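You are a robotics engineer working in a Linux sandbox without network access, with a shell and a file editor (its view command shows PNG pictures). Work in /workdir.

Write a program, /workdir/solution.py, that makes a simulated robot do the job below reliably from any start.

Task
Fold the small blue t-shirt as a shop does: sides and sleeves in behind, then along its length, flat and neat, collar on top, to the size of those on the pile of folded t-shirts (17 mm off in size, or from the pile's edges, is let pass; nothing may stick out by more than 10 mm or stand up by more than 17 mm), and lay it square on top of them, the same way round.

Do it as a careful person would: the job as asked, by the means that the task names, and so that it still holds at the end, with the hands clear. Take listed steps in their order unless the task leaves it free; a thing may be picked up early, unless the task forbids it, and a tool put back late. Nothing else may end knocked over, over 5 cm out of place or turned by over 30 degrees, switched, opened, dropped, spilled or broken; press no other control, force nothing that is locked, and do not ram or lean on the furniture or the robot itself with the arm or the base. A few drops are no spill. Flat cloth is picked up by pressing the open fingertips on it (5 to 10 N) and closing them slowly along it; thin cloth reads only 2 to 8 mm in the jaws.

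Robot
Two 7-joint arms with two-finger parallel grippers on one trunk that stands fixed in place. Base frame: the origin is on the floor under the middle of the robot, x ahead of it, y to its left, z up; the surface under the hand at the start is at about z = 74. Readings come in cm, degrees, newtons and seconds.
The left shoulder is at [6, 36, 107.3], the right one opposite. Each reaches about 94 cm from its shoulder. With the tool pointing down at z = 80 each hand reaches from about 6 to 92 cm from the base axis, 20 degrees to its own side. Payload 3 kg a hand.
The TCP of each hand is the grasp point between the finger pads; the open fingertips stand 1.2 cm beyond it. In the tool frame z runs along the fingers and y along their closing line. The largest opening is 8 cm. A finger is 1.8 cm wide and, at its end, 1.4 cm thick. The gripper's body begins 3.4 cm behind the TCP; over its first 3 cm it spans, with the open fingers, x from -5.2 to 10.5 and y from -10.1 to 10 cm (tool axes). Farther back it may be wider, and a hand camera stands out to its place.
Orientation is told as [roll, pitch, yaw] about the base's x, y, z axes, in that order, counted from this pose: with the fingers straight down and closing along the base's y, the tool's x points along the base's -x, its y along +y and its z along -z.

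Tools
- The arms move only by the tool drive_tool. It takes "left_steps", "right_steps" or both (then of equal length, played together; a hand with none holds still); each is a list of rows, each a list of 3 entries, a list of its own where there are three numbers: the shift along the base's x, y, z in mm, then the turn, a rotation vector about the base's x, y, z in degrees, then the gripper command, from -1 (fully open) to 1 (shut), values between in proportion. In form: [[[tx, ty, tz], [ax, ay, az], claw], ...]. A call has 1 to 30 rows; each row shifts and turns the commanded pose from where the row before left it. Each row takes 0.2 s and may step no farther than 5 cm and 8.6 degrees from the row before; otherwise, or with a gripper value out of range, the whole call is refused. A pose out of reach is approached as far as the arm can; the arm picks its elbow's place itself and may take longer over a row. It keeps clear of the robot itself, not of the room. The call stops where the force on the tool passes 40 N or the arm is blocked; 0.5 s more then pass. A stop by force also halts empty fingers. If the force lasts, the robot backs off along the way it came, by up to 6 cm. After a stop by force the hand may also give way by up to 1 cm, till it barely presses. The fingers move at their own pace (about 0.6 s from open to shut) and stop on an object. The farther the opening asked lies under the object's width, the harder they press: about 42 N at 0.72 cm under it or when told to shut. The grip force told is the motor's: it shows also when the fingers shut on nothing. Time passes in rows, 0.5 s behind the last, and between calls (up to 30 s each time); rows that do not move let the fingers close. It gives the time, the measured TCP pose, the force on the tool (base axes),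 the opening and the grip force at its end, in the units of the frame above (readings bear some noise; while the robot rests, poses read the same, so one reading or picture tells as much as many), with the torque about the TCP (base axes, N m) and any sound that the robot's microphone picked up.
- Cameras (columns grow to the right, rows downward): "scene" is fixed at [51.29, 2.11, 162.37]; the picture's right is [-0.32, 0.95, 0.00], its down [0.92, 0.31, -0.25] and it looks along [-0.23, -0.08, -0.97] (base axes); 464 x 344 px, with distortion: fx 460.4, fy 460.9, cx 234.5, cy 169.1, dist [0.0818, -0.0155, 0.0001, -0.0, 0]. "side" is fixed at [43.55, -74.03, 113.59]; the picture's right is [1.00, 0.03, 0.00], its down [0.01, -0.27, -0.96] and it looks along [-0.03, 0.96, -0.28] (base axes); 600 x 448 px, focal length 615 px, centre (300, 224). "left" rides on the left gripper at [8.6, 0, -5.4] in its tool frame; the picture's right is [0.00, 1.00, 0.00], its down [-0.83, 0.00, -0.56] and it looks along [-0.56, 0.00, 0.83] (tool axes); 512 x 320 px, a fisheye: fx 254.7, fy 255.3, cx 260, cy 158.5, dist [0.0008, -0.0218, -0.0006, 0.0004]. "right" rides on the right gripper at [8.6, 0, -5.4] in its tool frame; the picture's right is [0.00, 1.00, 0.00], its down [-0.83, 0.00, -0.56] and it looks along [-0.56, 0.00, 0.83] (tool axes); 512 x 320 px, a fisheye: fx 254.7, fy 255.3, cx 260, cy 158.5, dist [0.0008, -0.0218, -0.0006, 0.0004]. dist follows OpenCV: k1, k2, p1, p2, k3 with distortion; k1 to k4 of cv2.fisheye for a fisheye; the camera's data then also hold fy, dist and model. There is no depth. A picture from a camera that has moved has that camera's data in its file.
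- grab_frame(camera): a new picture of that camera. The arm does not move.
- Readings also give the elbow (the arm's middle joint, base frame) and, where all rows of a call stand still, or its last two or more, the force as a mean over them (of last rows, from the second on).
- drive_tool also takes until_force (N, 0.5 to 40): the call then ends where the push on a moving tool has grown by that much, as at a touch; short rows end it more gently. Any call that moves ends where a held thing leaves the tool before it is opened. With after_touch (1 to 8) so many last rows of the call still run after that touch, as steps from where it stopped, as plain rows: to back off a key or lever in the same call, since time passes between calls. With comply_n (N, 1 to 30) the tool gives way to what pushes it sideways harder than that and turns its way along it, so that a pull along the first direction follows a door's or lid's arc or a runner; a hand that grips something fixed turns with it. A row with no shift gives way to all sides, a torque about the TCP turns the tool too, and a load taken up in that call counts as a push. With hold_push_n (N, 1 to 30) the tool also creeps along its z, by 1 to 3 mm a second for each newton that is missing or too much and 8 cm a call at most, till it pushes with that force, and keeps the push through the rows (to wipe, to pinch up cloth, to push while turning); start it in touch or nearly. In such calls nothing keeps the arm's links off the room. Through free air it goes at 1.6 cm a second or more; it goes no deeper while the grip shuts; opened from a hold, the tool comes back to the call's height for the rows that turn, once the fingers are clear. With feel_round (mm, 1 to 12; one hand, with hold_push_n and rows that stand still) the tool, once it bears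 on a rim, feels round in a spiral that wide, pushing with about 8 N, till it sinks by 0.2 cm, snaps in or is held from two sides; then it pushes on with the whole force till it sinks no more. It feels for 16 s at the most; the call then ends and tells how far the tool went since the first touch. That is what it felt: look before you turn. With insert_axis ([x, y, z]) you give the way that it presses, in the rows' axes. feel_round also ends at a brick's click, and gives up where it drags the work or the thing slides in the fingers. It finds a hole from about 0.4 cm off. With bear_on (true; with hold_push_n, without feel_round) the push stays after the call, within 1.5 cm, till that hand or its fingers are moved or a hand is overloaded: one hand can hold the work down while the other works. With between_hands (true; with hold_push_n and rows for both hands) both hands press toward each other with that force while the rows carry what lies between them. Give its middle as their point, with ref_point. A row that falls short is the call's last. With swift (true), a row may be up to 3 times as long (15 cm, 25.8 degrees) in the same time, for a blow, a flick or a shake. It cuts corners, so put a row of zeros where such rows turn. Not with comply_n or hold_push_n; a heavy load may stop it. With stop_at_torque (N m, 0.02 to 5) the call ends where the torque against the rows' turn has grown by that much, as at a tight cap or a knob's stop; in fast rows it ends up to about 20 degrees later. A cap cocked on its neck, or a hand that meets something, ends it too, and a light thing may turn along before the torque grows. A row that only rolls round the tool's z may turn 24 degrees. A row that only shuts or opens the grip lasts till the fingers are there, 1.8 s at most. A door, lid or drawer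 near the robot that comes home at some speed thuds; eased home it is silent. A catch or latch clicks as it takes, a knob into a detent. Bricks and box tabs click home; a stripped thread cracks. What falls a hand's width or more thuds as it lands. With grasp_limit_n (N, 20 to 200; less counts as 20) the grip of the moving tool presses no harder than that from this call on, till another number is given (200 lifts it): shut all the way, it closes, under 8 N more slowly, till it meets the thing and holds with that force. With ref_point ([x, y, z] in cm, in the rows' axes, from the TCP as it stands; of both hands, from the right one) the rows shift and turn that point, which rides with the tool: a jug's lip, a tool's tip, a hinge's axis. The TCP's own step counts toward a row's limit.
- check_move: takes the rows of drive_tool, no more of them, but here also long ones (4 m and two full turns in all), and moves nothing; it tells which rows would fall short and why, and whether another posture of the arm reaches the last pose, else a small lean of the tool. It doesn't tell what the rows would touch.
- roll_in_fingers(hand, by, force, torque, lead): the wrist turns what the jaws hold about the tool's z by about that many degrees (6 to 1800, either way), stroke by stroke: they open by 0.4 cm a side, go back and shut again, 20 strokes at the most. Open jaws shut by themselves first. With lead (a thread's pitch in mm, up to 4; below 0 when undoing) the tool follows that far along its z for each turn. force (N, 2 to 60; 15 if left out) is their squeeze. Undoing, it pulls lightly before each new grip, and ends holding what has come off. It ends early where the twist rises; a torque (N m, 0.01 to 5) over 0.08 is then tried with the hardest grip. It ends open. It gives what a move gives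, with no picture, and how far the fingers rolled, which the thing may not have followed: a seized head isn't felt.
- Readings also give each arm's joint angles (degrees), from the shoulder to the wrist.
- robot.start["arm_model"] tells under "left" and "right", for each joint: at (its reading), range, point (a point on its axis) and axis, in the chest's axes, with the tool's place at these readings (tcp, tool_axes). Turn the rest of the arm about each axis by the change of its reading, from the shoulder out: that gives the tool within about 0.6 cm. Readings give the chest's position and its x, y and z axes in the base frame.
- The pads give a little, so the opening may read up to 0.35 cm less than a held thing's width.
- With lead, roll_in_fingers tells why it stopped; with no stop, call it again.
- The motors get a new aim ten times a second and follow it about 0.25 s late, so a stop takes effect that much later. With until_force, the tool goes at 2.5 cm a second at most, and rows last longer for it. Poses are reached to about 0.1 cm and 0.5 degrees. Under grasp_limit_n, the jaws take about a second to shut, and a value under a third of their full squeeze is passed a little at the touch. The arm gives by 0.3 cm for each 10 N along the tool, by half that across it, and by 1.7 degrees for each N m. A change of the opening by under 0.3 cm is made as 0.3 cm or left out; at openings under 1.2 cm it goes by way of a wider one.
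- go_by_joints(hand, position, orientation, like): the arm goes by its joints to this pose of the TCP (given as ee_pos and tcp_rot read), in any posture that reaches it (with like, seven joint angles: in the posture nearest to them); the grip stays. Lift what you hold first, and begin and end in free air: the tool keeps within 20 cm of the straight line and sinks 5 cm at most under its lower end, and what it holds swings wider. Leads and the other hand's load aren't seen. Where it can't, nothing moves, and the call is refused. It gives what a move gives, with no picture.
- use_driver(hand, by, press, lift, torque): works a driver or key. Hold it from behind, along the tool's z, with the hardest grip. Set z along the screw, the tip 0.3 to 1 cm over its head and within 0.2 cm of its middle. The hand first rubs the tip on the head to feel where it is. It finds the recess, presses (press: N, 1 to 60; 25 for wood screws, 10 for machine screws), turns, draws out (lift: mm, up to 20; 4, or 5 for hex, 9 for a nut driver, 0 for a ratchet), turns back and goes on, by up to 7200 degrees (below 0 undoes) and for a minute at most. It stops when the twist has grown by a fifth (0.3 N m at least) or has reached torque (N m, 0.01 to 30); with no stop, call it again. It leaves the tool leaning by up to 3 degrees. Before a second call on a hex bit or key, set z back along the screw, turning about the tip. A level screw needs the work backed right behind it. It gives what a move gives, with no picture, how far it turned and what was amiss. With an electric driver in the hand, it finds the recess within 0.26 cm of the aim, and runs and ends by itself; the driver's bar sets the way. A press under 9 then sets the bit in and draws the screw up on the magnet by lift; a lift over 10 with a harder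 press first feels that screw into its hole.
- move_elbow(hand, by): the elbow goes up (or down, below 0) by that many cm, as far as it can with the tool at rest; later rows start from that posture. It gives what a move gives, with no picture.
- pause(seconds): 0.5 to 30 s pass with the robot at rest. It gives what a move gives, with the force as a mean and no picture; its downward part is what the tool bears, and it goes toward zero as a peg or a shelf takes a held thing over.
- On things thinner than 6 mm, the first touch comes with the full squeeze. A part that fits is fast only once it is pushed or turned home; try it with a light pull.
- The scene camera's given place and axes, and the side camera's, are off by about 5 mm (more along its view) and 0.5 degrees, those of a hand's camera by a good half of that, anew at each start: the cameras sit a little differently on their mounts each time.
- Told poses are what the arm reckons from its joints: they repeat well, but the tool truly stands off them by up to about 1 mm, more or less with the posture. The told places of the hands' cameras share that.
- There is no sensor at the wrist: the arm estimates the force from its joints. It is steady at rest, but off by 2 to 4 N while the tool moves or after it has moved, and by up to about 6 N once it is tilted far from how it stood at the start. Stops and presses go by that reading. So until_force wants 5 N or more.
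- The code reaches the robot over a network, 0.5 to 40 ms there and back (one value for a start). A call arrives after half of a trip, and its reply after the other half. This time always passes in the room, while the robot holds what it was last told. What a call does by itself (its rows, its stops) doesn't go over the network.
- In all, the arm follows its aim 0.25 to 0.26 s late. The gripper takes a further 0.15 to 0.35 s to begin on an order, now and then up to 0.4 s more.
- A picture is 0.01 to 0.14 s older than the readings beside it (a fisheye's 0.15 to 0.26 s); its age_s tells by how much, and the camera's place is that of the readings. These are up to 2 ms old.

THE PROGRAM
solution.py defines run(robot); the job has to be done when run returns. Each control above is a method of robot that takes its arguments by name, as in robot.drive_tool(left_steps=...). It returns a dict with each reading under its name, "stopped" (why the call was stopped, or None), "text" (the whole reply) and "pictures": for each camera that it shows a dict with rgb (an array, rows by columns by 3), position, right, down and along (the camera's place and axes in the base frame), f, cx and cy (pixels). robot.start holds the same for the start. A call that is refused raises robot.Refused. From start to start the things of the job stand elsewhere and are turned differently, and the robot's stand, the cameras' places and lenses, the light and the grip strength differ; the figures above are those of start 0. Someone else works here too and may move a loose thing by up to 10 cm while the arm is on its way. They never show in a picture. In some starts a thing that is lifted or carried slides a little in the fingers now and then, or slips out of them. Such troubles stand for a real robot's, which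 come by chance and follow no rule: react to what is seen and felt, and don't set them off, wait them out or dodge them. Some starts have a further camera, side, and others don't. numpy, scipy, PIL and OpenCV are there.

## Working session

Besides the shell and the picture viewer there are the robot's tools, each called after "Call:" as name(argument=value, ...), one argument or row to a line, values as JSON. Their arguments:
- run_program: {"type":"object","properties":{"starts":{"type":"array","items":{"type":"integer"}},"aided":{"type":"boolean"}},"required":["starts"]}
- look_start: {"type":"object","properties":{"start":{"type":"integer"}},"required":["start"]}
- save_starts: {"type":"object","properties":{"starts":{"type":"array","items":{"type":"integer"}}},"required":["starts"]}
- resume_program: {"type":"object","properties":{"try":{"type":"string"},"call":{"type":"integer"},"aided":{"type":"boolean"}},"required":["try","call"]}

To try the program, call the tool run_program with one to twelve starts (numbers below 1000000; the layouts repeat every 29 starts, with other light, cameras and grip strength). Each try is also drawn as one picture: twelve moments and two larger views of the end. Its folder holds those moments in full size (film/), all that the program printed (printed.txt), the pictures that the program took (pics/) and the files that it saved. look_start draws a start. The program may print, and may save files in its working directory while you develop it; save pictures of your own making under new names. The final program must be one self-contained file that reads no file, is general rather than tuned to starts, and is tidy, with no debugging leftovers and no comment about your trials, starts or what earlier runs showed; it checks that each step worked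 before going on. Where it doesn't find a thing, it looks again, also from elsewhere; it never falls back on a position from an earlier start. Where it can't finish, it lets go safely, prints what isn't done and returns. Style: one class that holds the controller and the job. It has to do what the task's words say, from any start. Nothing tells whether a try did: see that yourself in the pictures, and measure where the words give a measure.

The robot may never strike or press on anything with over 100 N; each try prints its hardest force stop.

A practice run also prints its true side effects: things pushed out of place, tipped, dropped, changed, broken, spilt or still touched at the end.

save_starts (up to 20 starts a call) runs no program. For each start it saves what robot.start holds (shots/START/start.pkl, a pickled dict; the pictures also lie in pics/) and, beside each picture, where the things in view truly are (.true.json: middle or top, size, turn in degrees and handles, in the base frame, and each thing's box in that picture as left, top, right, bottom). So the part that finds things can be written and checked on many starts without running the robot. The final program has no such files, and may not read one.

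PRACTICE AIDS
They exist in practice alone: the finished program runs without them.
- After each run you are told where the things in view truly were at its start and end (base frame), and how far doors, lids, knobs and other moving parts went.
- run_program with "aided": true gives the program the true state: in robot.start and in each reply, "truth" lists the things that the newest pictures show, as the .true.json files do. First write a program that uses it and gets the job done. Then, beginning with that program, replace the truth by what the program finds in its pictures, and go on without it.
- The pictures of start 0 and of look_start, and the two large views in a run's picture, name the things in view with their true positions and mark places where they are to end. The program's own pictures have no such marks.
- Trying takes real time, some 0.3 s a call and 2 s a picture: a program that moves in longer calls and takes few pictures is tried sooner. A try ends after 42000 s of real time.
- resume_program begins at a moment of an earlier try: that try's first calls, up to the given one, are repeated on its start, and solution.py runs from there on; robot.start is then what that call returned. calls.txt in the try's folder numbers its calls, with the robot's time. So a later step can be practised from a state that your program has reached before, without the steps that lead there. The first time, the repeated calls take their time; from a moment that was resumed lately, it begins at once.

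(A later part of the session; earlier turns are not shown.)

```bash
cd /workdir && sed -n 330,640p src.py
```

```text
        around = cool < -0.1
        if colour == "blue":
            sure = (cool > 0.12) & (b > 1.1 * g)
            score = np.where(cv2.dilate(sure.astype(np.uint8), np.ones((5, 5))) > 0, cool, np.minimum(cool, -0.02))
        elif colour == "red":
            score, around = red, around & (red < -0.05)
        else:
            warm = (r - g) / total
            score = np.minimum(warm - 0.65 * np.percentile(np.append(warm[around & (red < -0.05)], 0.1), 70), -0.1 - cool)
        maps = self.project(picture, self.GRID_X[:, None], self.GRID_Y[None, :], np.float32(self.table + height))
        found = cv2.remap(score.astype(np.float32), *maps, cv2.INTER_LINEAR, borderValue=-1) > 0
        found = cv2.morphologyEx(found.astype(np.uint8), cv2.MORPH_OPEN, cv2.getStructuringElement(cv2.MORPH_CROSS, (3, 3)))
        return found > 0, cv2.remap(around.astype(np.uint8), *maps, cv2.INTER_NEAREST) > 0

    def map_table(self, pictures):
        """Add what the pictures show of the table top."""
        for picture in pictures:
            seen = self.top_view(picture, "wood", 0)[0] | self.top_view(picture, "blue", 0)[0]
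            self.bare |= cv2.morphologyEx(seen.astype(np.uint8), cv2.MORPH_OPEN, np.ones((9, 9))) > 0

    def on_table(self, points):
        cells = (points - (self.GRID_X[0], self.GRID_Y[0])) / self.CELL
        return map_coordinates(self.bare.view(np.uint8), cells.T, order=0) > 0

    def cells(self, mask):
        return np.column_stack([self.GRID_X[rows], self.GRID_Y[columns]]).astype(float)

    def edge_points(self, view):
        """Points where the cloth borders on the table or the pile, and not on a finger."""
        cloth, around = (mask.astype(np.uint8) for mask in view)
        rim = cv2.morphologyEx(cloth, cv2.MORPH_GRADIENT, cv2.getStructuringElement(cv2.MORPH_CROSS, (3, 3)))
        return self.cells((rim > 0) & (cv2.dilate(around, np.ones((7, 7), np.uint8)) > 0))

    def shirt_views(self, pictures):
        return [self.top_view(picture, "blue", 0.2 + 0.15 * len(self.folded)) for picture in pictures]

    def shape(self):
        """Signed distances from the shirt's outline as far as it is folded, on a 1 mm grid."""
        outline = np.vstack([self.HALF_OUTLINE, self.HALF_OUTLINE[::-1] * (1, -1)])
        mask = np.zeros((1000, 1000), np.uint8)
        cv2.fillPoly(mask, [np.round((outline[:, ::-1] * 10 + (500, 200)) * 16).astype(np.int32)], 1, shift=4)
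        for hand in self.folded:
            mask[:, self.SIDE[hand] * (np.arange(1000) - 500) > self.width * 5] = 0
        return (cv2.distanceTransform(1 - mask, cv2.DIST_L2, 5) - cv2.distanceTransform(mask, cv2.DIST_L2, 5)) / 10

    @staticmethod
    def outside(shape, local):
        return map_coordinates(shape, (local * 10 + (200, 500)).T, order=1, mode="nearest")

    def search(self, views):
        """The frame in which the shirt best covers the cloth that the views show."""
        shape = self.shape()
        score = np.clip(sum(cloth.astype(np.float32) - around for cloth, around in views), -1, 1)
        score = cv2.copyMakeBorder(score[::5, ::5], 36, 36, 36, 36, cv2.BORDER_CONSTANT, value=0)
        offsets = np.stack(np.meshgrid(np.arange(-36, 37), np.arange(-36, 37), indexing="ij"), -1).reshape(-1, 2)
        best = (150, None)
        for angle in range(-90, 91, 5):
            local = self.to_local(np.array([0, 0, angle]), offsets) + (self.LENGTH / 2, 0)
            stamp = (self.outside(shape, local) < 0).astype(np.float32).reshape(73, 73)
            _, value, _, (column, row) = cv2.minMaxLoc(cv2.matchTemplate(score, stamp, cv2.TM_CCORR))
            if value > best[0]:
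                best = (value, self.moved(np.array([self.GRID_X[0] + row, self.GRID_Y[0] + column, angle]), -self.LENGTH / 2, 0))
        return best[1]

    def fit(self, points, frame):
        """Refine the shirt's frame on edge points; also gives the share of them that lie on its outline."""
        if len(points) < 100:
            return frame, 0.0
        shape, points = self.shape(), points[::max(1, len(points) // 800)]
        for scale in (1.5, 0.3):
            frame = least_squares(lambda f: self.outside(shape, self.to_local(f, points)), frame, loss="cauchy",
                                  f_scale=scale, max_nfev=25).x
        return frame, float(np.mean(np.abs(self.outside(shape, self.to_local(frame, points))) < 1.4))

    def nudge(self, points, site):
        """The shirt's frame, shifted so that it fits best round one site."""
        shape = self.shape()
        points = points[np.linalg.norm(points - site, axis=1) < 8]
        points = points[np.abs(self.outside(shape, self.to_local(self.shirt, points))) < 2]
        if len(points) < 40:
            return self.shirt
        shift = least_squares(lambda d: np.append(self.outside(shape, self.to_local(self.shirt, points - d)), d), (0.01, 0.01),
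                              loss="cauchy", f_scale=0.3, diff_step=0.1).x
        return self.shirt + np.append(shift, 0)

    @staticmethod
    def line(along, across):
        """Robust straight line across = offset + slope * along."""
        return least_squares(lambda p: p[0] + p[1] * along - across, (np.median(across), 0), loss="cauchy", f_scale=0.2).x

    def square_up(self, points, frame, start, end):
        """Centre a frame between the two folded sides; gives it with the width at both ends."""
        local = self.to_local(frame, points)
        local = local[(local[:, 0] > start + 2) & (local[:, 0] < end - 4) & (np.abs(local[:, 1]) > 5) & (np.abs(local[:, 1]) < 14)]
        sides = [local[local[:, 1] * side > 0] for side in (1, -1)]
        if min(len(side) for side in sides) < 30:
            raise self.Mishap("the folded sides are not seen")
        left, right = (self.line(*side.T) for side in sides)
        offset, slope = (left + right) / 2
        return self.moved(frame, 0, offset, np.degrees(np.arctan(slope))), [(left - right) @ (1, along) for along in (start, end)]

    def contour(self, picture, colour, height):
        """The outer border of the largest patch of that colour."""
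        cloth = cv2.morphologyEx(self.top_view(picture, colour, height)[0].astype(np.uint8), cv2.MORPH_CLOSE, np.ones((7, 7)))
        border = max(cv2.findContours(cloth, cv2.RETR_EXTERNAL, cv2.CHAIN_APPROX_NONE)[0], key=cv2.contourArea, default=None)
        if border is None or cv2.contourArea(border) * self.CELL ** 2 < 100:
            return None
        return np.column_stack([self.GRID_X[border[:, 0, 1]], self.GRID_Y[border[:, 0, 0]]]).astype(float)

    def box(self, points, heading):
        """Frame (middle, heading of the collar) and size (length, width) of a folded shirt."""
        middle, _, angle = cv2.minAreaRect(points.astype(np.float32))
        frame = np.array([*middle, angle + 90 * round((heading - angle) / 90)])
        frame, widths = self.square_up(points, frame, -10.5, 11.5)
        along, across = self.to_local(frame, points).T
        fold = np.median(along[(np.abs(across) < 6) & (along < 0)])
        collar = np.mean([along[(across * side > 0) & (along > 0)].max() for side in (1, -1)])
        return self.moved(frame, (fold + collar) / 2, 0), np.array([collar - fold, np.mean(widths)]) + self.CELL

    def collar_heading(self, points):
        """The heading of a folded shirt's end with the neck opening."""
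        middle, size, angle = cv2.minAreaRect(points.astype(np.float32))
        frame = np.array([*middle, angle + (90 if size[0] < size[1] else 0)])
        along, across = self.to_local(frame, points).T
        centre, horns = along[np.abs(across) < 1.5], along[np.abs(np.abs(across) - 5) < 1.5]
        if min(len(centre), len(horns)) == 0:
            return 0.0
        turned = horns.max() - centre.max() < centre.min() - horns.min()
        return (frame[2] + 180 * turned + 100) % 360 - 100

    # ------------------------------------------------------------------- finding

    def look_round(self):
        """Pictures of the whole table, first from the fixed cameras and then from each hand in three places."""
        yield self.look(*(camera for camera in self.robot.start["pictures"]))
        for x, y in ((55, 18), (50, 45), (72, 25)):
            self.travel(**{hand: self.viewpoint(hand, np.array([x, y * side, 0.0]), 0, 42) for hand, side in self.SIDE.items()})
            yield self.look(*self.HANDS)

    def locate_shirt(self, views=None):
        """Find the shirt anywhere on the table."""
        views = views or []
        for pictures in self.look_round():
            views += self.shirt_views(pictures)
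            self.shirt = self.search(views)
            if self.shirt is not None:
                return
        raise self.Trouble("the blue shirt is not seen")

    def view_shirt(self, far):
        """Views of the shirt from above by both hands, and its edge points in them."""
        self.travel(**{hand: self.viewpoint(hand, self.moved(self.shirt, 31 if hand == far else 16, 16 * side), 0, 36)
                       for hand, side in self.SIDE.items()})
        pictures = self.look(*self.HANDS)
        self.map_table(pictures)
        views = self.shirt_views(pictures)
        return views, np.vstack([self.edge_points(view) for view in views])

    def inspect_shirt(self, far):
        """Measure the shirt's frame, searching for it anew if it is not where it was."""
        for _ in range(self.TRIES):
            views, points = self.view_shirt(far)
            frame, match = self.fit(points, self.shirt)
            if match > 0.7:
                self.shirt = frame
                return
            self.locate_shirt(views)
        raise self.Trouble("the shirt does not lie in the expected shape")

    def measure_folded(self, frame, colour, floor):
        """Frame and size of a folded shirt near a frame, from above by the right hand; also gives the picture."""
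        for _ in range(self.TRIES):
            facing = frame - (0, 0, 180 * round(frame[2] / 180))
            self.travel(right=self.viewpoint("right", facing, floor + 1, 33))
            picture, = self.look("right")
            self.map_table([picture])
            points = self.contour(picture, colour, floor + 1)
            middle = self.sighting(colour, floor + 1) if points is None else cv2.minAreaRect(points.astype(np.float32))[0]
            if points is None or np.linalg.norm(middle - frame[:2]) > 4:
                frame = np.append(middle, frame[2])
                continue
            found, size = self.box(points, frame[2])
            if colour == "red" or size[1] > size[0] + 1:
                found, size = self.box(points, self.collar_heading(points))
            return found, size, picture
        raise self.Trouble(f"the folded {colour} shirt cannot be measured")

    def sighting(self, colour, height):
        """Roughly where a folded shirt lies."""
        for pictures in self.look_round():
            borders = [border for border in (self.contour(picture, colour, height) for picture in pictures) if border is not None]
            if borders:
                return np.median([border.mean(axis=0) for border in borders], axis=0)
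        raise self.Trouble(f"the folded {colour} shirt is not seen")

    def measure_pile(self):
        """Gives the pile's size; its rounded rim makes it look about a centimetre smaller than it is."""
        self.pile, size, _ = self.measure_folded(self.pile, "red", self.rise - 2)
        return size + 1.2

    def measure_packet(self):
        self.packet, self.size, picture = self.measure_folded(self.packet, "blue", self.floor_at(self.packet[:2]))
        return picture

    def beyond_packet(self, points):
        """How far points lie outside the packet's rectangle."""
        return (np.abs(self.to_local(self.packet, points)) - self.size / 2).max(axis=1)

    # --------------------------------------------------------------------- cloth

    def slide(self, frame, goals, sites, height):
        """Press open fingertips on the cloth at each hand's site and slide it through the goal frames."""
        def at(where, hand, above):
            along, across, yaw = sites[hand]
            return self.pose(self.to_base(where, (along, across)), height + above, where[2] + yaw, 8.0)

        self.travel(**{hand: at(frame, hand, 7) for hand in sites})
        path = []
        for begin, end in zip([frame] + goals, goals):
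            count = int(max(np.linalg.norm((end - begin)[:2]) / 3, abs(end[2] - begin[2]) / 7.5)) + 1
            path += list(np.linspace(begin, end, count + 1)[1:])
        self.move(**{hand: [at(frame, hand, above) for above in (2.5, 1.2, 0.6, 0.3, 0.1, 0, 0)]
                     + [at(where, hand, 0) for where in path] + [at(path[-1], hand, above) for above in (0, 3.5, 8)] for hand in sites})

    def edge_grip(self, point, outward, bite, yaw, lean=3):
        """The pose for pinching an edge: the outer finger, a little the lower one, comes down just beside it."""
        return self.pose(point + self.heading(outward) * (0.35 - bite / 2), 0, yaw, bite, -lean * self.heading(outward))

    def pinch(self, grips, height):
        """Press the open fingertips down and sweep the edge in against the inner finger."""
        self.move(**{hand: [self.changed(grip, up=height + above) for above in (5, 2.3, 1.2, 0.7, 0.4, 0.2, 0)]
                     for hand, grip in grips.items()})
        paths = {}
        for hand, grip in grips.items():
            bite, inward = grip[6], self.heading(self.bearing(grip[4:6]))
            paths[hand] = [self.changed(grip, inward * share * bite / 2, height, opening)
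                           for share, opening in ((0.1, 0.75 * bite), (0.4, 0.5 * bite), (0.7, 1.1), (1, 1.1), (1, 0))]
        self.move(**paths)

    def holds(self, hand):
        return self.state[hand + "_opening"] > 0.12

    def release(self, hands):
        self.move(**{hand: [self.changed(self.aim[hand], up=up, opening=3.0) for up in (0.4, 0.6, 1, 3, 9)] for hand in hands})

    def grasp(self, sight, hands, height):
        """Pinch where sight() gives grips for the free hands; a hand that misses looks and tries again, a little lower."""
        free = list(hands)
        for attempt in range(self.TRIES):
            grips = sight(free)
            self.pinch({hand: grips[hand] for hand in free}, height - 0.07 * attempt)
            free = [hand for hand in hands if not self.holds(hand) or self.state[hand + "_grasp_force"] < 2.5]
            if not free:
                return
            self.release(free)
        raise self.Mishap("the cloth cannot be pinched")

    def turn_over(self, axis, creases, heights, twists):
        """Swing the held edge over the crease in half an ellipse; if it slips out on the way up, lay it back."""
        paths = {hand: [] for hand in self.HANDS}
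        for hand in self.HANDS:
            local = self.to_local(self.shirt, self.aim[hand])
            radius = local[axis] - creases[hand]
            for share in np.linspace(0, 1, 15):
                local[axis] = creases[hand] + radius * np.cos(np.pi * share)
                height = 0.88 * abs(radius) * np.sin(np.pi * share) + 0.3 + (heights[hand] - 0.3) * share
                paths[hand].append(self.pose(self.to_base(self.shirt, local), height, self.aim[hand][3] + twists[hand] * share, 0))
        for first, last in ((1, 2), (3, 7)):
            self.move(**{hand: path[first:last + 1] for hand, path in paths.items()})
            if not all(self.holds(hand) for hand in self.HANDS):
                self.move(**{hand: path[last::-1] for hand, path in paths.items()})
                self.let_go({hand: self.bearing(path[0] - path[-1]) for hand, path in paths.items()})
                raise self.Mishap("the cloth slipped out")
        self.move(**{hand: path[8:] for hand, path in paths.items()})

    def let_go(self, onward, sweep=4.2):
        """Open with the rear finger at rest, tip the held edge over with it, and rise."""
        steps = [(0.5, 0, 1.5), *((ahead, 0, 3) for ahead in np.arange(1.3, sweep - 0.5, 0.95)),
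                 (sweep, 0.3, 3), (sweep + 0.6, 3, 3), (sweep - 1.5, 7, 3)]
        self.move(**{hand: [self.changed(self.aim[hand], ahead * self.heading(angle), up, opening) for ahead, up, opening in steps]
                     for hand, angle in onward.items()})

    # ------------------------------------------------------------------- folding

    def survey(self):
        """Find the shirt and the pile, and feel the heights of the table and the pile."""
        self.map_table([self.corrected(hand, self.robot.start["pictures"][hand]) for hand in self.HANDS])
        self.locate_shirt()
        self.pile = np.append(self.sighting("red", self.rise), 0)
        self.inspect_shirt("right")
        self.measure_pile()
        top = self.feel("right", self.pile[:2], self.table + self.rise) + 0.5
        self.table = self.feel("left", self.to_base(self.shirt, (20, 8)), self.table) - 0.27
        self.rise = top - self.table
        self.length, self.width = self.measure_pile()
        self.inspect_shirt("right")
        self.front = min(self.to_base(self.shirt, [(0, 16.6), (0, -16.6)])[:, 0].min(), self.to_base(self.pile, self.rectangle())[:, 0].min())

    def better_place(self, outline, strain):
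        """A frame near the shirt's that is easier to reach and off the pile and the table's front edge, if there is one."""
        def effort(move):
            return 11 + np.linalg.norm(move * (1, 1, 0.5))

        pivot, gap = self.moved(self.shirt, self.LENGTH / 2, 0), self.clearance(self.shirt, outline)
        least, best = 8 * strain(self.shirt) + (60 if gap < 2.5 else 0), None
        moves = np.stack(np.meshgrid(np.arange(-15, 16, 1.5), np.arange(-24, 25, 1.5), np.arange(-24, 25, 4)), -1).reshape(-1, 3)
        for move in sorted(moves, key=effort):
            if effort(move) > least:
                break
            goal = self.moved(pivot + move, -self.LENGTH / 2, 0)
```

```bash
cd /workdir && sed -n 640,920p src.py
```

```text
            goal = self.moved(pivot + move, -self.LENGTH / 2, 0)
            cost = effort(move) + 8 * strain(goal)
            if (cost < least and self.to_base(goal, outline)[:, 0].min() > self.front - 0.5 and self.clearance(goal, outline) > 3.2
                    and self.clearance((self.shirt + goal) / 2, outline) > min(gap, 3) - 0.3):
                least, best = cost, goal
        return best

    def make_room(self):
        """Slide the flat shirt, if need be, to where both hands can fold it."""
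        def strain(frame):
            return sum(max(self.span(hand, frame, 34, -7 * side) - 79.5, 0) + max(31 - self.span(hand, frame, 2, 2 * side), 0)
                       for hand, side in self.SIDE.items())

        outline = self.trace(np.vstack([self.HALF_OUTLINE[1:7], self.HALF_OUTLINE[6:0:-1] * (1, -1)]))
        for allowed in (0.5, 1.5, 1.5):
            goal = self.better_place(outline, strain)
            if goal is None or (strain(self.shirt) < allowed and self.clearance(self.shirt, outline) > 2):
                return
            lead = "left" if self.to_local(self.shirt, self.to_base(goal, (22, 0)))[1] > 0 else "right"
            side = self.SIDE[lead]
            self.slide(self.shirt, [goal], {lead: (32.5, 17.5 * side, 0), self.OTHER[lead]: (5, 9.5 * side, 0)}, 0.1)
            self.shirt = goal
            self.inspect_shirt("right")

    def fold_side(self, far):
        """Fold in the side of the hand `far`, which takes the sleeve while the other takes the hem."""
        side, near = self.SIDE[far], self.OTHER[far]
        sites = {far: self.SLEEVE, near: self.HEM}

        def grip(hand, frame):
            along, across, skew, bite, _ = sites[hand]
            return self.edge_grip(self.to_base(frame, (along, side * across)), frame[2] + side * (90 - skew), bite, frame[2] - side * skew)

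        def sight(hands):
            self.move(**{hand: [self.changed(grip(hand, self.shirt), up=10)] for hand in hands})
            seen = {hand: self.edge_points(view) for hand, view in zip(hands, self.shirt_views(self.look(*hands)))}
            if len(hands) == 2:
                points = np.vstack(list(seen.values()))
                frame, match = self.fit(points[self.to_local(self.shirt, points)[:, 1] * side > -5], self.shirt)
                if match < 0.7 or np.linalg.norm((frame - self.shirt)[:2]) > 2.5:
                    raise self.Mishap("the shirt is not where it was")
                self.shirt = frame
            return {hand: grip(hand, self.nudge(seen[hand], grip(hand, self.shirt)[:2])) for hand in hands}

        if not self.folded:
            self.make_room()
        self.grasp(sight, self.HANDS, -0.1)
        skew = self.SLEEVE[2]
        self.turn_over(1, {hand: side * (self.width / 2 + site[4]) for hand, site in sites.items()},
                       {far: 1.4 + 0.4 * len(self.folded), near: 1.1 + 0.3 * len(self.folded)}, {far: 2 * side * skew, near: 0})
        self.let_go({far: self.shirt[2] - side * (90 - skew), near: self.shirt[2] - side * 90})

    def side_is_in(self, hand):
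        """Whether that side lies folded in, with nothing sticking out."""
        points = self.view_shirt("left")[1]
        self.folded.add(hand)
        frame, match = self.fit(points, self.shirt)
        beyond = self.outside(self.shape(), self.to_local(frame, points))
        if match > 0.7 and np.percentile(beyond[beyond < 18], 98) < 2.6:
            self.shirt = frame
            return True
        self.folded.remove(hand)
        self.inspect_shirt(hand)
        return False

    def fold_length(self):
        """Take the shoulders and lay the collar half on the hem half."""
        across, bite, allowance, height = self.COLLAR

        def strain(frame):
            return max(27.5 - frame[0], 0) + sum(max(self.span(hand, frame, 41.2, across * side) - 76, 0)
                                                 + max(32.5 - self.span(hand, frame, 0, across * side), 0)
                                                 for hand, side in self.SIDE.items())

        def sight(hands):
            if len(hands) == 2:
                self.travel(**{hand: self.pose(self.to_base(self.shirt, (30, 15 * side)), 20, self.shirt[2] - 90 * side, bite)
                               for hand, side in self.SIDE.items()})
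                points = np.vstack([self.edge_points(view) for view in self.shirt_views(self.look(*hands))])
                frame, match = self.fit(points, self.shirt)
                if match < 0.65 or np.linalg.norm((frame - self.shirt)[:2]) > 3.5:
                    raise self.Mishap("the shirt is not where it was")
                self.shirt = self.square_up(points, frame, 0, self.LENGTH)[0]
                at_collar = self.nudge(points, self.to_base(self.shirt, (self.LENGTH, 0)))
                self.shirt = self.moved(self.shirt, self.to_local(self.shirt, at_collar)[0], 0)
            edge = np.interp(across - 0.9, *self.HALF_OUTLINE[8:4:-1, ::-1].T)
            return {hand: self.edge_grip(self.to_base(self.shirt, (edge, side * across)), self.shirt[2], bite, self.shirt[2] - 90 * side, 4)
                    for hand, side in self.SIDE.items()}

        goal = self.better_place(self.rectangle() * (self.LENGTH / self.length, 1) + (self.LENGTH / 2, 0), strain)
        if goal is not None:
            # The arm that comes more from the side takes the far end, so that it does not pass over the other hand.
            far = max(self.HANDS, key=lambda hand: abs(self.to_local((self.shirt + goal) / 2, self.SHOULDER[hand])[1]))
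            self.slide(self.shirt, [goal], {hand: (33 if hand == far else 9, 2 * side, 0) for hand, side in self.SIDE.items()}, 0.45)
            self.shirt = goal
        self.grasp(sight, self.HANDS, 0.05)
        self.shirt = self.moved(self.shirt, 0, -self.PULL_SHEAR, np.degrees(self.PULL_SHEAR / 40))
        self.turn_over(0, *(dict.fromkeys(self.HANDS, value) for value in (self.LENGTH - self.length - allowance, height, 0)))
        self.packet = self.moved(self.shirt, self.LENGTH - 1.5 * self.length - 1, 0, 180)
        self.let_go(dict.fromkeys(self.HANDS, self.shirt[2] + 180))

    def length_is_folded(self):
        """Whether the shirt is a packet of about the pile's size."""
        if self.packet is None:
            self.inspect_shirt("left")
            return False
        self.travel(left=self.pose((60, np.clip(self.packet[1] + 33, 28, 42)), 26, 0, 4.0),
                    right=self.viewpoint("right", self.packet - (0, 0, 180), 1, 33))
        self.measure_packet()
        if np.abs(self.size - (self.length, self.width)).max() > 2 * self.TOLERANCE:
            raise self.Trouble("the folded shirt measures %.1f by %.1f cm" % tuple(self.size))
        return True

    # ------------------------------------------------------------------ stacking

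    def berth(self):
        """The frame that the packet is steered to; the pinch gathers cloth that spreads back once it is let go."""
        corner = np.array([self.length, self.width]) / 2 - 2.5
        return self.moved(self.moved(self.pile, *(-corner - 0.2), -self.PULL_TURN), *corner)

    def staging_place(self):
        """Where the packet has to lie for being drawn onto the pile: on its diagonal, or curving in from its side."""
        axle, berth = (self.TRAIL - 10.5) * self.heading(40), self.berth()
        for bend in range(self.LEAST_BEND, 66, 5):
            for distance in np.arange(20, 45, 0.5):
                rear = self.moved(berth, *(axle + distance * self.heading(40 + bend / 2)), bend)
                frame = self.moved(rear, *-axle)
                if self.clearance(frame, self.rectangle()) > 3:
                    break
            outline = self.to_base(frame, self.rectangle(3))
            beside_pile = np.all(np.abs(self.to_local(self.pile, outline)) < (self.length / 2 + 8, self.width / 2 + 8), axis=1)
            if np.all(self.on_table(outline) | beside_pile) and self.span("right", frame, -3, 0) < 81:
                return frame
        raise self.Trouble("there is no room beside the pile")

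    def slide_packet(self, goal):
        """Turn the packet round in the open and slide it to the goal, pressing harder if it stays behind."""
        height = 0.7
        for _ in range(self.TRIES + 1):
            if self.alike(self.packet, goal):
                return
            site, way = -3 if self.span("right", goal, 0, 0) > 78 else 0, [goal]
            if abs(goal[2] - self.packet[2]) > 30:
                middle = self.packet + (max(0, self.front + 16 - self.packet[0]), 0, 0)
                while self.clearance(middle, np.zeros((1, 2))) < 18:
                    middle += (0, 1, 0)
                site, way = 0, [middle, np.append(middle[:2], goal[2] + 0.02 * (goal[2] - middle[2]))]
            self.slide(self.packet, way, {"right": (site, 0, 0)}, height)
            self.packet = way[-1]
            self.measure_packet()
            if not self.alike(self.packet, way[-1]):
                height = max(height - 0.15, 0.3)
        raise self.Trouble("the folded shirt does not slide to the pile")

    def take_corner(self):
        """Pinch the right corner of the packet's fold, along its diagonal."""
        corner = self.to_base(self.packet, 0.4 - self.size / 2)
        grip, floor = self.edge_grip(corner, self.packet[2] + 220, 4.2, self.packet[2] - 50), self.floor_at(corner)

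        def sight(hands):
            self.travel(right=self.changed(grip, up=floor + 11))
            points = self.contour(self.look("right")[0], "blue", floor + 1)
            near = [] if points is None else points[np.linalg.norm(points - corner, axis=1) < 6]
            if len(near) < 20 or np.percentile(np.abs(self.beyond_packet(near)), 70) > 1.8:
                raise self.Mishap("the folded shirt is not where it was")
            return {"right": grip}

        self.grasp(sight, ["right"], floor + 0.55)

    def draw_onto_pile(self):
        """Draw the packet up by the held corner, steering so that it ends square on the pile."""
        held = self.to_local(self.packet, self.aim["right"]) + self.TRAIL * self.heading(40)
        frames = (self.packet, self.berth())
        ends, courses = [self.to_base(frame, held) for frame in frames], [frame[2] + 220 for frame in frames]
        distance = np.linalg.norm(ends[1] - ends[0])
        axle = CubicHermiteSpline((0, 1), ends, [distance * self.heading(course) for course in courses])
        begin, path = self.floor_at(self.aim["right"][:2]) + 2, []
        for share in (0, 0.02, 0.05, *np.linspace(0.1, 0.8, 10), 0.85, 0.9, 0.95, 1):
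            height = min(begin + 110 * share, self.rise + self.PULL_HEIGHT, self.rise + 1.3 + self.PULL_SLOPE * distance * (1 - share))
            course = np.interp(share, (0, 1), courses)
            if distance > self.TRAIL:
                course = (self.bearing(axle(share, 1)) - self.pile[2]) % 360 + self.pile[2]
            path.append(self.pose(axle(share) + self.TRAIL * self.heading(course), height, course - 270, 0))
        self.packet = self.pile.copy()
        self.move(right=path)
        self.let_go({"right": courses[1]}, 3.0)

    def lay_on_pile(self):
        """Bring the packet beside the pile and draw it up; one that lies short of its place is drawn on."""
        if self.clearance(self.packet, self.rectangle()) > 0.5:
            self.measure_pile()
            planned = self.pile
            self.slide_packet(self.staging_place())
            self.measure_pile()
            if not self.alike(self.pile, planned):
                raise self.Mishap("the pile is not where it was")
        elif self.to_local(self.pile, self.packet).min() < -1:
            raise self.Trouble("the folded shirt lies %.1f cm off the pile" % np.linalg.norm((self.packet - self.pile)[:2]))
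        self.take_corner()
        self.draw_onto_pile()

    def lies_on_pile(self):
        """Whether the packet lies square on the pile; red that shows beyond the pile's place means that it has shifted."""
        picture = self.measure_packet()
        red = self.to_local(self.pile, self.cells(self.top_view(picture, "red", self.rise - 1)[0]))
        beyond = red - np.clip(red, *np.outer((-0.5, 0.5), (self.length - 1, self.width - 1)))
        distance = np.linalg.norm(beyond, axis=1)
        beyond = beyond[(distance > 1) & (distance < 10)]
        if len(beyond) * self.CELL ** 2 > 8:
            self.pile = self.moved(self.pile, *np.percentile(beyond, (2, 98), axis=0).clip([[-10], [0]], [[0], [10]]).sum(axis=0))
        return np.abs(self.to_local(self.pile, self.packet)).max() + 0.1 * abs(self.packet[2] - self.pile[2]) < self.TOLERANCE

    # ----------------------------------------------------------------------- job

    def carry_out(self, step, worked):
        """Do a step, and do it again for as long as the check says that it has not worked."""
        for _ in range(self.TRIES):
            try:
                step()
            except self.Mishap as mishap:
                print("Looking again:", mishap)
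                with suppress(self.Mishap):
                    self.let_down()
            if worked():
                return
        raise self.Trouble("it went wrong each time")

    def run(self):
        steps = [("finding the shirt and the pile", self.survey, lambda: self.front is not None),
                 ("folding the right side in", lambda: self.fold_side("right"), lambda: self.side_is_in("right")),
                 ("folding the left side in", lambda: self.fold_side("left"), lambda: self.side_is_in("left")),
                 ("folding the shirt along its length", self.fold_length, self.length_is_folded),
                 ("laying it square on the pile", self.lay_on_pile, self.lies_on_pile)]
        try:
            while steps:
                self.carry_out(*steps[0][1:])
                steps.pop(0)
            print("The shirt lies on the pile, folded to %.1f by %.1f cm; the pile measures %.1f by %.1f cm."
                  % (*self.size, self.length, self.width))
        except (self.Trouble, self.robot.Refused) as trouble:
            print(f"Not done: {', '.join(step[0] for step in steps)} ({trouble}).")
            for hand in self.HANDS:
                self.resync(hand)
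            with suppress(self.Trouble, self.robot.Refused):
                self.let_down()


def run(robot):
    ShirtFolder(robot).run()
```

```bash
cd /workdir && cat dev/tail.py dev/var.py && cat dev/mock.py && cat dev/ed.py && cat dev/lenfold.py && cat dev/drag.py
```

```text
import os, pickle, time, traceback
START = int(os.getcwd().split('start')[-1]) if 'start' in os.getcwd() else 0
np.set_printoptions(precision=2, suppress=True, linewidth=250)
def log(*a):
    with open('log.txt', 'a') as f: print(*[round(float(x), 2) if isinstance(x, (float, np.floating)) else np.array(x) if isinstance(x, (list, tuple)) and x and isinstance(x[0], (float, np.floating)) else x for x in a], file=f)
class Dev(ShirtFolder):
    n = 0; truth = None; LIMIT = None; PATS = ()
    def snap(self, tag, *cams):
        out = []
        for c in cams:
            try: r = self.robot.grab_frame(camera=c)
            except Exception: continue
            p = r['pictures'][c]; out.append(self.corrected(c, p)); self.truth = r.get('truth')
            pickle.dump(out[-1], open(f'{self.n:02d}{tag}_{c}.pkl', 'wb')); cv2.imwrite(f'{self.n:02d}{tag}_{c}.png', p['rgb'][..., ::-1])
        self.n += 1
        return out
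    def look(self, *cams):
        out = self.snap('look', *cams); log('  look', self.n - 1)
        for t in self.truth or []:
            if 'red t' in t['name']: log('  Tred', t['centre'], t['yaw'] + 90)
            if 'blue t' in t['name']: log('  Tblue', t['centre'], t['own_corners'], t['neck'], 'top', t['top_z'], t['corners'])
        return out
    def show(self, hands, stopped):
        s = self.state
        log('  t=%.1f' % s['t'], stopped or '', *['|%s %s err%s F%s o%.2f g%.0f' % (h[0], s[h+'_ee_pos'], self.place_of(h)-self.sent[h][0], s[h+'_contact_force'], s[h+'_opening'], s[h+'_grasp_force']) for h in hands])
        log('    J', *['%s %s' % (s[h+'_elbow'], s[h+'_joint angles']) for h in hands])
    def drive(self, rows, **o):
        if self.LIMIT and not o: o['grasp_limit_n'] = self.LIMIT
        stopped = super().drive(rows, **o); self.show(rows, stopped)
        if stopped and 'hold_push_n' not in o: log('STOP', {h: p[-1] for h, p in rows.items()}, stopped, self.state['text'][600:1200].replace('\n', ' / '))
        return stopped
    def raise_elbow(self, hand):
        t = self.state['t']; super().raise_elbow(hand)
        if self.state['t'] != t: log('elbow', hand); self.show([hand], self.state['stopped'])
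    def pinch(self, grips, *a, **k):
        r = super().pinch(grips, *a, **k); log('pinch', [(self.state[h+'_opening'], self.state[h+'_grasp_force']) for h in grips]); return r
    def fit(self, points, frame):
        f, m = super().fit(points, frame)
        if len(points): b = self.outside(self.shape(), self.to_local(f, points)); log('fit', len(self.folded), f, m, 'stray', np.percentile(np.append(b[b < 18], 0), 98))
        return f, m
    def beyond_packet(self, points):
        b = super().beyond_packet(points); log('corner', len(points), np.percentile(np.abs(b), 70), np.median(b)); return b
def logged(name):
    def f(self, *a, **k):
        try: r = getattr(ShirtFolder, name)(self, *a, **k)
        except ShirtFolder.Trouble as e: log(name, 'RAISED', repr(e)); raise
        log(name, *[x for x in a if isinstance(x, str)], *([x for x in r if not isinstance(x, dict)] if isinstance(r, tuple) else [r])); return r
    setattr(Dev, name, f)
for name in 'feel measure_folded better_place staging_place side_is_in length_is_folded lies_on_pile fold_side fold_length lay_on_pile square_up'.split(): logged(name)
def run(robot):
    d = Dev(robot); d.__dict__.update(VARIANTS.get(START, {})); log(VARIANTS.get(START, {}))
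    try:
        d.run()
        if d.PATS and d.packet is not None and d.alike(d.packet, d.pile):
            path = []
            for along in d.PATS:
                over = d.pose(d.to_base(d.packet, (along, 0)), d.rise + 0.9, d.packet[2], 6.0)
                path += [d.changed(over, up=up) for up in (3.5, 1, 0.3, 0, 0, 3.5)]
            d.travel(right=path[0]); d.move(right=path); d.measure_packet()
    except Exception as e: log('EXC', traceback.format_exc(limit=-4)); print('EXC', repr(e)[:150])
    d.snap('end', 'side', 'scene')
B=dict(LEAST_BEND=20)
VARIANTS={129:B,122:B,106:B,112:B}
# offline dry run with synthetic pictures and perfect arms: catches exceptions, prints plans, reach and hand distances
import sys; sys.path[:0]=['/workdir','/workdir/dev']
import src, time, pickle, cv2, numpy as np, traceback
from scipy.spatial.transform import Rotation as Ro
exec(open('/workdir/dev/layouts.py').read())
FRONT=[20,20,20,20,25,30,20,30,30,20,20,20,20,20,25,25,20,20,30,35,20,25,25,20,20,20,25,30,20]
np.set_printoptions(precision=1,suppress=True,linewidth=200)
F=src.ShirtFolder
def tb(f,l):
    c,s=np.cos(np.radians(f[2])),np.sin(np.radians(f[2])); return np.asarray(l)@np.array([[c,s],[-s,c]])+f[:2]
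def tl(f,p):
    c,s=np.cos(np.radians(f[2])),np.sin(np.radians(f[2])); return (p-f[:2])@np.array([[c,-s],[s,c]])
def inpoly(loc,poly):
    m=np.zeros((1200,1200),'u1'); cv2.fillPoly(m,[np.round(poly[:,::-1]*10+600).astype('i4')],1)
    i=np.clip(np.round(loc*10+600),0,1199).astype(int); return m[i[...,0],i[...,1]]>0
OUT=np.vstack([F.HALF_OUTLINE,F.HALF_OUTLINE[::-1]*(1,-1)])
def pk(l,w):
    h=np.array([(-l/2,0),(-l/2,w/2),(l/2-2,w/2),(l/2-1.4,7),(l/2,5.4),(l/2-1.6,0)]); return np.vstack([h,h[::-1]*(1,-1)])
def arm(h,p,r):
    S=F.SHOULDER[h]; o=(p-S)*(1,1,0); o/=np.linalg.norm(o); top=p+r.apply((0,0,20.7)); W=top-8.8*o; d=min(np.linalg.norm(W-S),71.9); u=(W-S)/np.linalg.norm(W-S)
    a=(32.7**2-39.3**2+d*d)/(2*d); v=np.array([0,0,1.])-u[2]*u; v/=np.linalg.norm(v); E=S+a*u+np.sqrt(max(32.7**2-a*a,0))*v
    return np.vstack([np.linspace(S,E,8),np.linspace(E,W,20),np.linspace(W,top,5),np.linspace(top,p+r.apply((0,0,6)),6)])
class Refused(Exception): pass
class R:
    Refused=Refused
    def __init__(s,n):
        s.n=n; s.calls=[]; s.real=pickle.load(open(f'/workdir/shots/{n}/start.pkl','rb')); s.t=0
        s.h={h:[np.array(s.real[h+'_ee_pos'],float),Ro.from_euler('xyz',s.real[h+'_tcp_rot'],degrees=True),8.0] for h in F.HANDS}
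        s.shirt=np.array(LAYOUTS[n][:3]); s.pile=np.array(LAYOUTS[n][3:]); s.folded=set(); s.packet=None; s.floor=0
        s.start={**s.real}; s.far={h:(0,0) for h in F.HANDS}; s.near={h:(99,0) for h in F.HANDS}; s.gap=(99,0); s.tag=''; s.arms={}
    def read(s,stopped=None):
        d={'t':s.t,'stopped':stopped}
        for h,(p,r,o) in s.h.items():
            d.update({h+'_ee_pos':list(p),h+'_tcp_rot':list(r.as_euler('xyz',degrees=True)),h+'_opening':max(o,0.3),h+'_grasp_force':30*(o<.3),h+'_elbow':list((p+F.SHOULDER[h])/2),h+'_contact_force':[0,0,0],h+'_joint angles':[0]*7})
        return d
    def drive_tool(s,left_steps=None,right_steps=None,until_force=None,**k):
        st={h:v for h,v in (('left',left_steps),('right',right_steps)) if v}
        n=len(next(iter(st.values()))); assert 1<=n<=30 and all(len(v)==n for v in st.values())
        s.calls.append((s.tag,[]))
        for i in range(n):
            s.t+=.2
            for h,v in st.items():
                a,b,c=v[i]; assert np.linalg.norm(a)<=50 and np.linalg.norm(b)<=8.6 and -1<=c<=1,(a,b,c)
                s.h[h]=[s.h[h][0]+np.array(a)/10,Ro.from_rotvec(b,degrees=True)*s.h[h][1],4*(1-c)]
                p,r,_=s.h[h]; o=(p-F.SHOULDER[h])*(1,1,0); w=p+r.apply((0,0,20.7))-8.8*o/np.linalg.norm(o); d=np.linalg.norm(w-F.SHOULDER[h])
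                s.far[h]=max(s.far[h],(round(d,1),s.tag),key=lambda x:x[0]); s.near[h]=min(s.near[h],(round(d,1),s.tag),key=lambda x:x[0])
                if until_force:
                    z=75.3+4.1*(np.abs(tl(s.pile,p[:2]))<(11,9)).all()
                    if p[2]<z: p[2]=z; s.t+=.5; return s.read('touch')
            s.calls[-1][1].append([np.r_[p,r.as_quat()] for p,r,_ in s.h.values()])
            pts=[np.array([p+r.apply((x,y,z)) for x in(-10.5,-5,0,5) for y in np.linspace(-10,10,5) for z in (3.4,10)]+[p]) for p,r,_ in s.h.values()]
            s.gap=min(s.gap,(round(np.linalg.norm(pts[0][:,None]-pts[1],axis=2).min(),1),s.tag),key=lambda x:x[0])
            A=[arm(h,p,r) for h,(p,r,_) in s.h.items()]; g=np.linalg.norm(A[0][:,None]-A[1],axis=2).min(); s.arms[s.tag+str(len(s.folded))]=min(s.arms.get(s.tag+str(len(s.folded)),99),g)
        s.t+=.5
        if k.get('hold_push_n'):
            h=next(iter(st)); p=s.h[h][0]; p[2]=75.45+3.5*(np.abs(tl(s.pile,p[:2]))<(11,9)).all(); return {**s.read(),h+'_contact_force':[0,0,9]}
        return s.read()
    def move_elbow(s,**k): return s.read()
    def grab_frame(s,camera):
        if camera not in s.h or s.t==0: return {**s.read(),'pictures':{camera:s.real['pictures'][camera]}}
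        p,r,_=s.h[camera]; T=lambda v:r.apply(np.array(v)*(-1,1,-1))
        pic=dict(position=p+T((8.6,0,-5.4)),right=T((0,1,0)),down=T((-.829,0,-.559)),along=T((-.559,0,.829)),f=255,cx=256,cy=160,model='fisheye',dist=[0]*4)
        u,v=np.meshgrid((np.arange(512)-256)/255,(np.arange(320)-160)/255); th=np.hypot(u,v)+1e-9
        ray=(np.sin(th)/th)[...,None]*(u[...,None]*pic['right']+v[...,None]*pic['down'])+np.cos(th)[...,None]*pic['along']
        hit=lambda z:pic['position'][:2]+ray[...,:2]*((z-pic['position'][2])/np.minimum(ray[...,2],-1e-3))[...,None]
        im=np.zeros((320,512,3),'u1')+(150,150,120); q=hit(74); fx=FRONT[s.n]
        im[(q[...,0]>fx)&(q[...,0]<fx+75)&(q[...,1]<55)&(q[...,1]>-72)&~((q[...,0]>fx+66)&(q[...,1]<-42))]=(200,150,85)
        im[inpoly(tl(s.pile,hit(77.2)),pk(21.6,17.7))]=(190,70,65)
        if s.packet is None:
            l=tl(s.shirt,hit(74.3)); m=inpoly(l,OUT)
            for h in s.folded: m&=l[...,1]*F.SIDE[h]<9.4
        else: m=inpoly(tl(s.packet,hit(75+s.floor)),pk(22.6,18.9))
        im[m]=(50,105,160); im[250:,190:225]=40; im[250:,290:325]=40
        pic['rgb']=im.astype('u1'); return {**s.read(),'pictures':{camera:pic}}
class M(F):
    def camera_offset(s,h): return 0.0
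    def slide(s,frame,goals,*a):
        s.robot.tag='slide'; super().slide(frame,goals,*a); r=s.robot
        if r.packet is None: r.shirt=goals[-1].copy()
        else: r.packet=goals[-1]+(0,0,-.04*(goals[-1][2]-frame[2]))
    def turn_over(s,axis,creases,*a):
        r=s.robot; r.tag='turn%d'%axis; super().turn_over(axis,creases,*a)
        if axis: r.folded.add('left' if creases['left']>0 else 'right')
        else: r.packet=np.append(tb(r.shirt,(10,0)),r.shirt[2]+180)
    def let_go(s,onward,*a,**k):
        r=s.robot; r.tag='letgo%d'%len(onward); super().let_go(onward,*a,**k); r.tag='after'
        if len(onward)==1: r.packet=r.pile.copy(); r.floor=4.2
    def pinch(s,*a): s.robot.tag='pinch'; super().pinch(*a); s.robot.tag='carry'
    def better_place(s,o,strain):
        g=super().better_place(o,strain)
        if g is not None: print('    better',len(s.folded),s.shirt,'%.1f'%strain(s.shirt),'->',g,'%.1f'%strain(g))
        return g
    def staging_place(s):
        g=super().staging_place(); print('    stage',g,'bend %.0f'%(g[2]-s.pile[2])); return g
V=len(sys.argv)==2
for n in map(int,sys.argv[1:]) if sys.argv[1:] else range(29):
    r=R(n); t=time.time()
    try: M(r).run()
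    except Exception as e: traceback.print_exc(limit=-3)
    pickle.dump(r.calls,open(f'/tmp/calls{n}.pkl','wb'))
    print(n,'t=%.0f cpu %.0f'%(r.t,time.time()-t),'far',*[f'{v[0]}{v[1]}' for v in r.far.values()],'near',*[f'{v[0]}{v[1]}' for v in r.near.values()],'gap',*r.gap,'ARMS',*[f'{k}:{v:.1f}' for k,v in r.arms.items() if v<15],flush=True)
class Ed:
    def __init__(s,path): s.path=path; s.s=open(path).read()
    def rep(s,old,new):
        assert old and s.s.count(old)==1,(s.s.count(old),old)
        s.s=s.s.replace(old,new)
    def block(s,start,end,new):
        assert s.s.count(start)==1 and s.s.count(end)==1,(start,end,s.s.count(start),s.s.count(end))
        a,b=s.s.index(start),s.s.index(end); assert a<b
        s.s=s.s[:a]+new+s.s[b:]
    def save(s): open(s.path,'w').write(s.s)
import sys,re,numpy as np
np.set_printoptions(precision=1,suppress=True,linewidth=220,floatmode='fixed')
def R(a): a=np.radians(a); return np.array([[np.cos(a),-np.sin(a)],[np.sin(a),np.cos(a)]])
def nums(l): return np.array([float(x) for x in re.findall(r'-?\d+\.?\d*',l)])
for d in sys.argv[1:]:
    T=None; strip=None; H=[]; P=None
    for l in open(d+'/log.txt'):
        if 'Tblue' in l: v=nums(l); T=dict(c=v[:3],own=v[3:15].reshape(4,3),neck=v[15:18],top=v[18],cor=v[19:31].reshape(4,3))
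        if l.startswith('measure_folded red'): P=nums(l)[3:5]+1.05 if strip is None else P
        if (l.startswith('square_up') or l.startswith('strip [')) and T and np.linalg.norm(T['neck'][:2]-T['own'][0,:2])>35 and np.linalg.norm(nums(l)[:2]-T['own'][:2,:2].mean(0))<4:
            strip=nums(l); loc=lambda p:(p[...,:2]-strip[:2])@R(strip[2]); T0=T; H=[]
        if l.startswith('  t=') and '|l' in l and '|r' in l and strip is not None:
            a=[nums(x) for x in l.split('|')[1:]]
            if a[0][-2]<1: H.append(np.r_[loc(np.array([x[:2] for x in a])).mean(0),a[0][-2],a[1][-2]])
        if (l.startswith('measure_folded blue') or l.startswith('blue [')) and strip is not None:
            v=nums(l); srt=lambda c:(lambda q:q[np.lexsort((q[:,1],q[:,0]>q[:,0].mean()))])(loc(c)).ravel()
            print(d[5:],'pile',P,'w',strip[-2:],'| before neck',loc(T0['neck']),'hemflap',loc(T0['own'][:2]).mean(0),'cor',srt(T0['cor']))
            print('      hands',H[0],H[-1],'after neck',loc(T['neck']),'hemflap',loc(T['own'][:2]).mean(0),'cor',srt(T['cor']),'size',v[3:5],'dh %.1f'%(v[2]-180-strip[2]))
            break
import sys,re,numpy as np
np.set_printoptions(precision=1,suppress=True,linewidth=220,floatmode='fixed')
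def R(a): a=np.radians(a); return np.array([[np.cos(a),-np.sin(a)],[np.sin(a),np.cos(a)]])
def nums(l): return np.array([float(x) for x in re.findall(r'-?\d+\.?\d*',l)])
def ang(v): return np.degrees(np.arctan2(v[1],v[0]))
def quad(c): # fold-right, fold-left, collar-right, collar-left
    return c[np.lexsort((c[:,1],c[:,0]>c[:,0].mean()))]
def heads(q): return np.array([ang(q[2]-q[0]),ang(q[3]-q[1]),ang(q[1]-q[0])-90])
for d in sys.argv[1:]:
    T=None; st=0; H=[]
    for l in open(d+'/log.txt'):
        if 'Tblue' in l: v=nums(l); T=dict(c=v[:3],own=v[3:15].reshape(4,3),neck=v[15:18],top=v[18],cor=v[19:31].reshape(4,3))
        if 'Tred' in l: red=nums(l)
        if l.startswith('measure_folded red'): P=nums(l)
        if l.startswith('measure_folded blue') and st==0: B=nums(l)
        if l.startswith('corner') and st==0: st=1; T0=T; red0=red
        if st==1 and l.startswith('  t=') and nums(l.split('|')[1])[-2]<1: H.append(nums(l.split('|')[1]))
        if st==1 and l.startswith('measure_folded blue'):
            loc=lambda p:(p[...,:2]-red0[:2])@R(red0[3]); E=nums(l)
            q0=quad((T0['cor'][:,:2]-B[:2])@R(B[2])); q1=quad(loc(T['cor'])); g0,g1=loc(H[0]),loc(H[-1])
            print(d[5:],'pile err',loc(P),'%.1f'%(P[2]-red0[3]),'| before',loc(B),'bend %.1f'%(B[2]-red0[3]),B[3:5],'true heads',heads(q0),'grip',(H[0][:2]-B[:2])@R(B[2]),'com',(T0['c'][:2]-B[:2])@R(B[2]),'line %.1f'%(ang(loc(T0['c'])-g0)-B[2]+red0[3]))
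            print('      end grip',g1,'o',H[0][-2:],H[-1][-2:],'com',loc(T['c']),'line %.1f'%ang(loc(T['c'])-g1),'heads',heads(q1),'seen',loc(E),'%.1f'%(E[2]-red0[3]),E[3:5],'q',q1.ravel(),'redmove',loc(red))
            break
```

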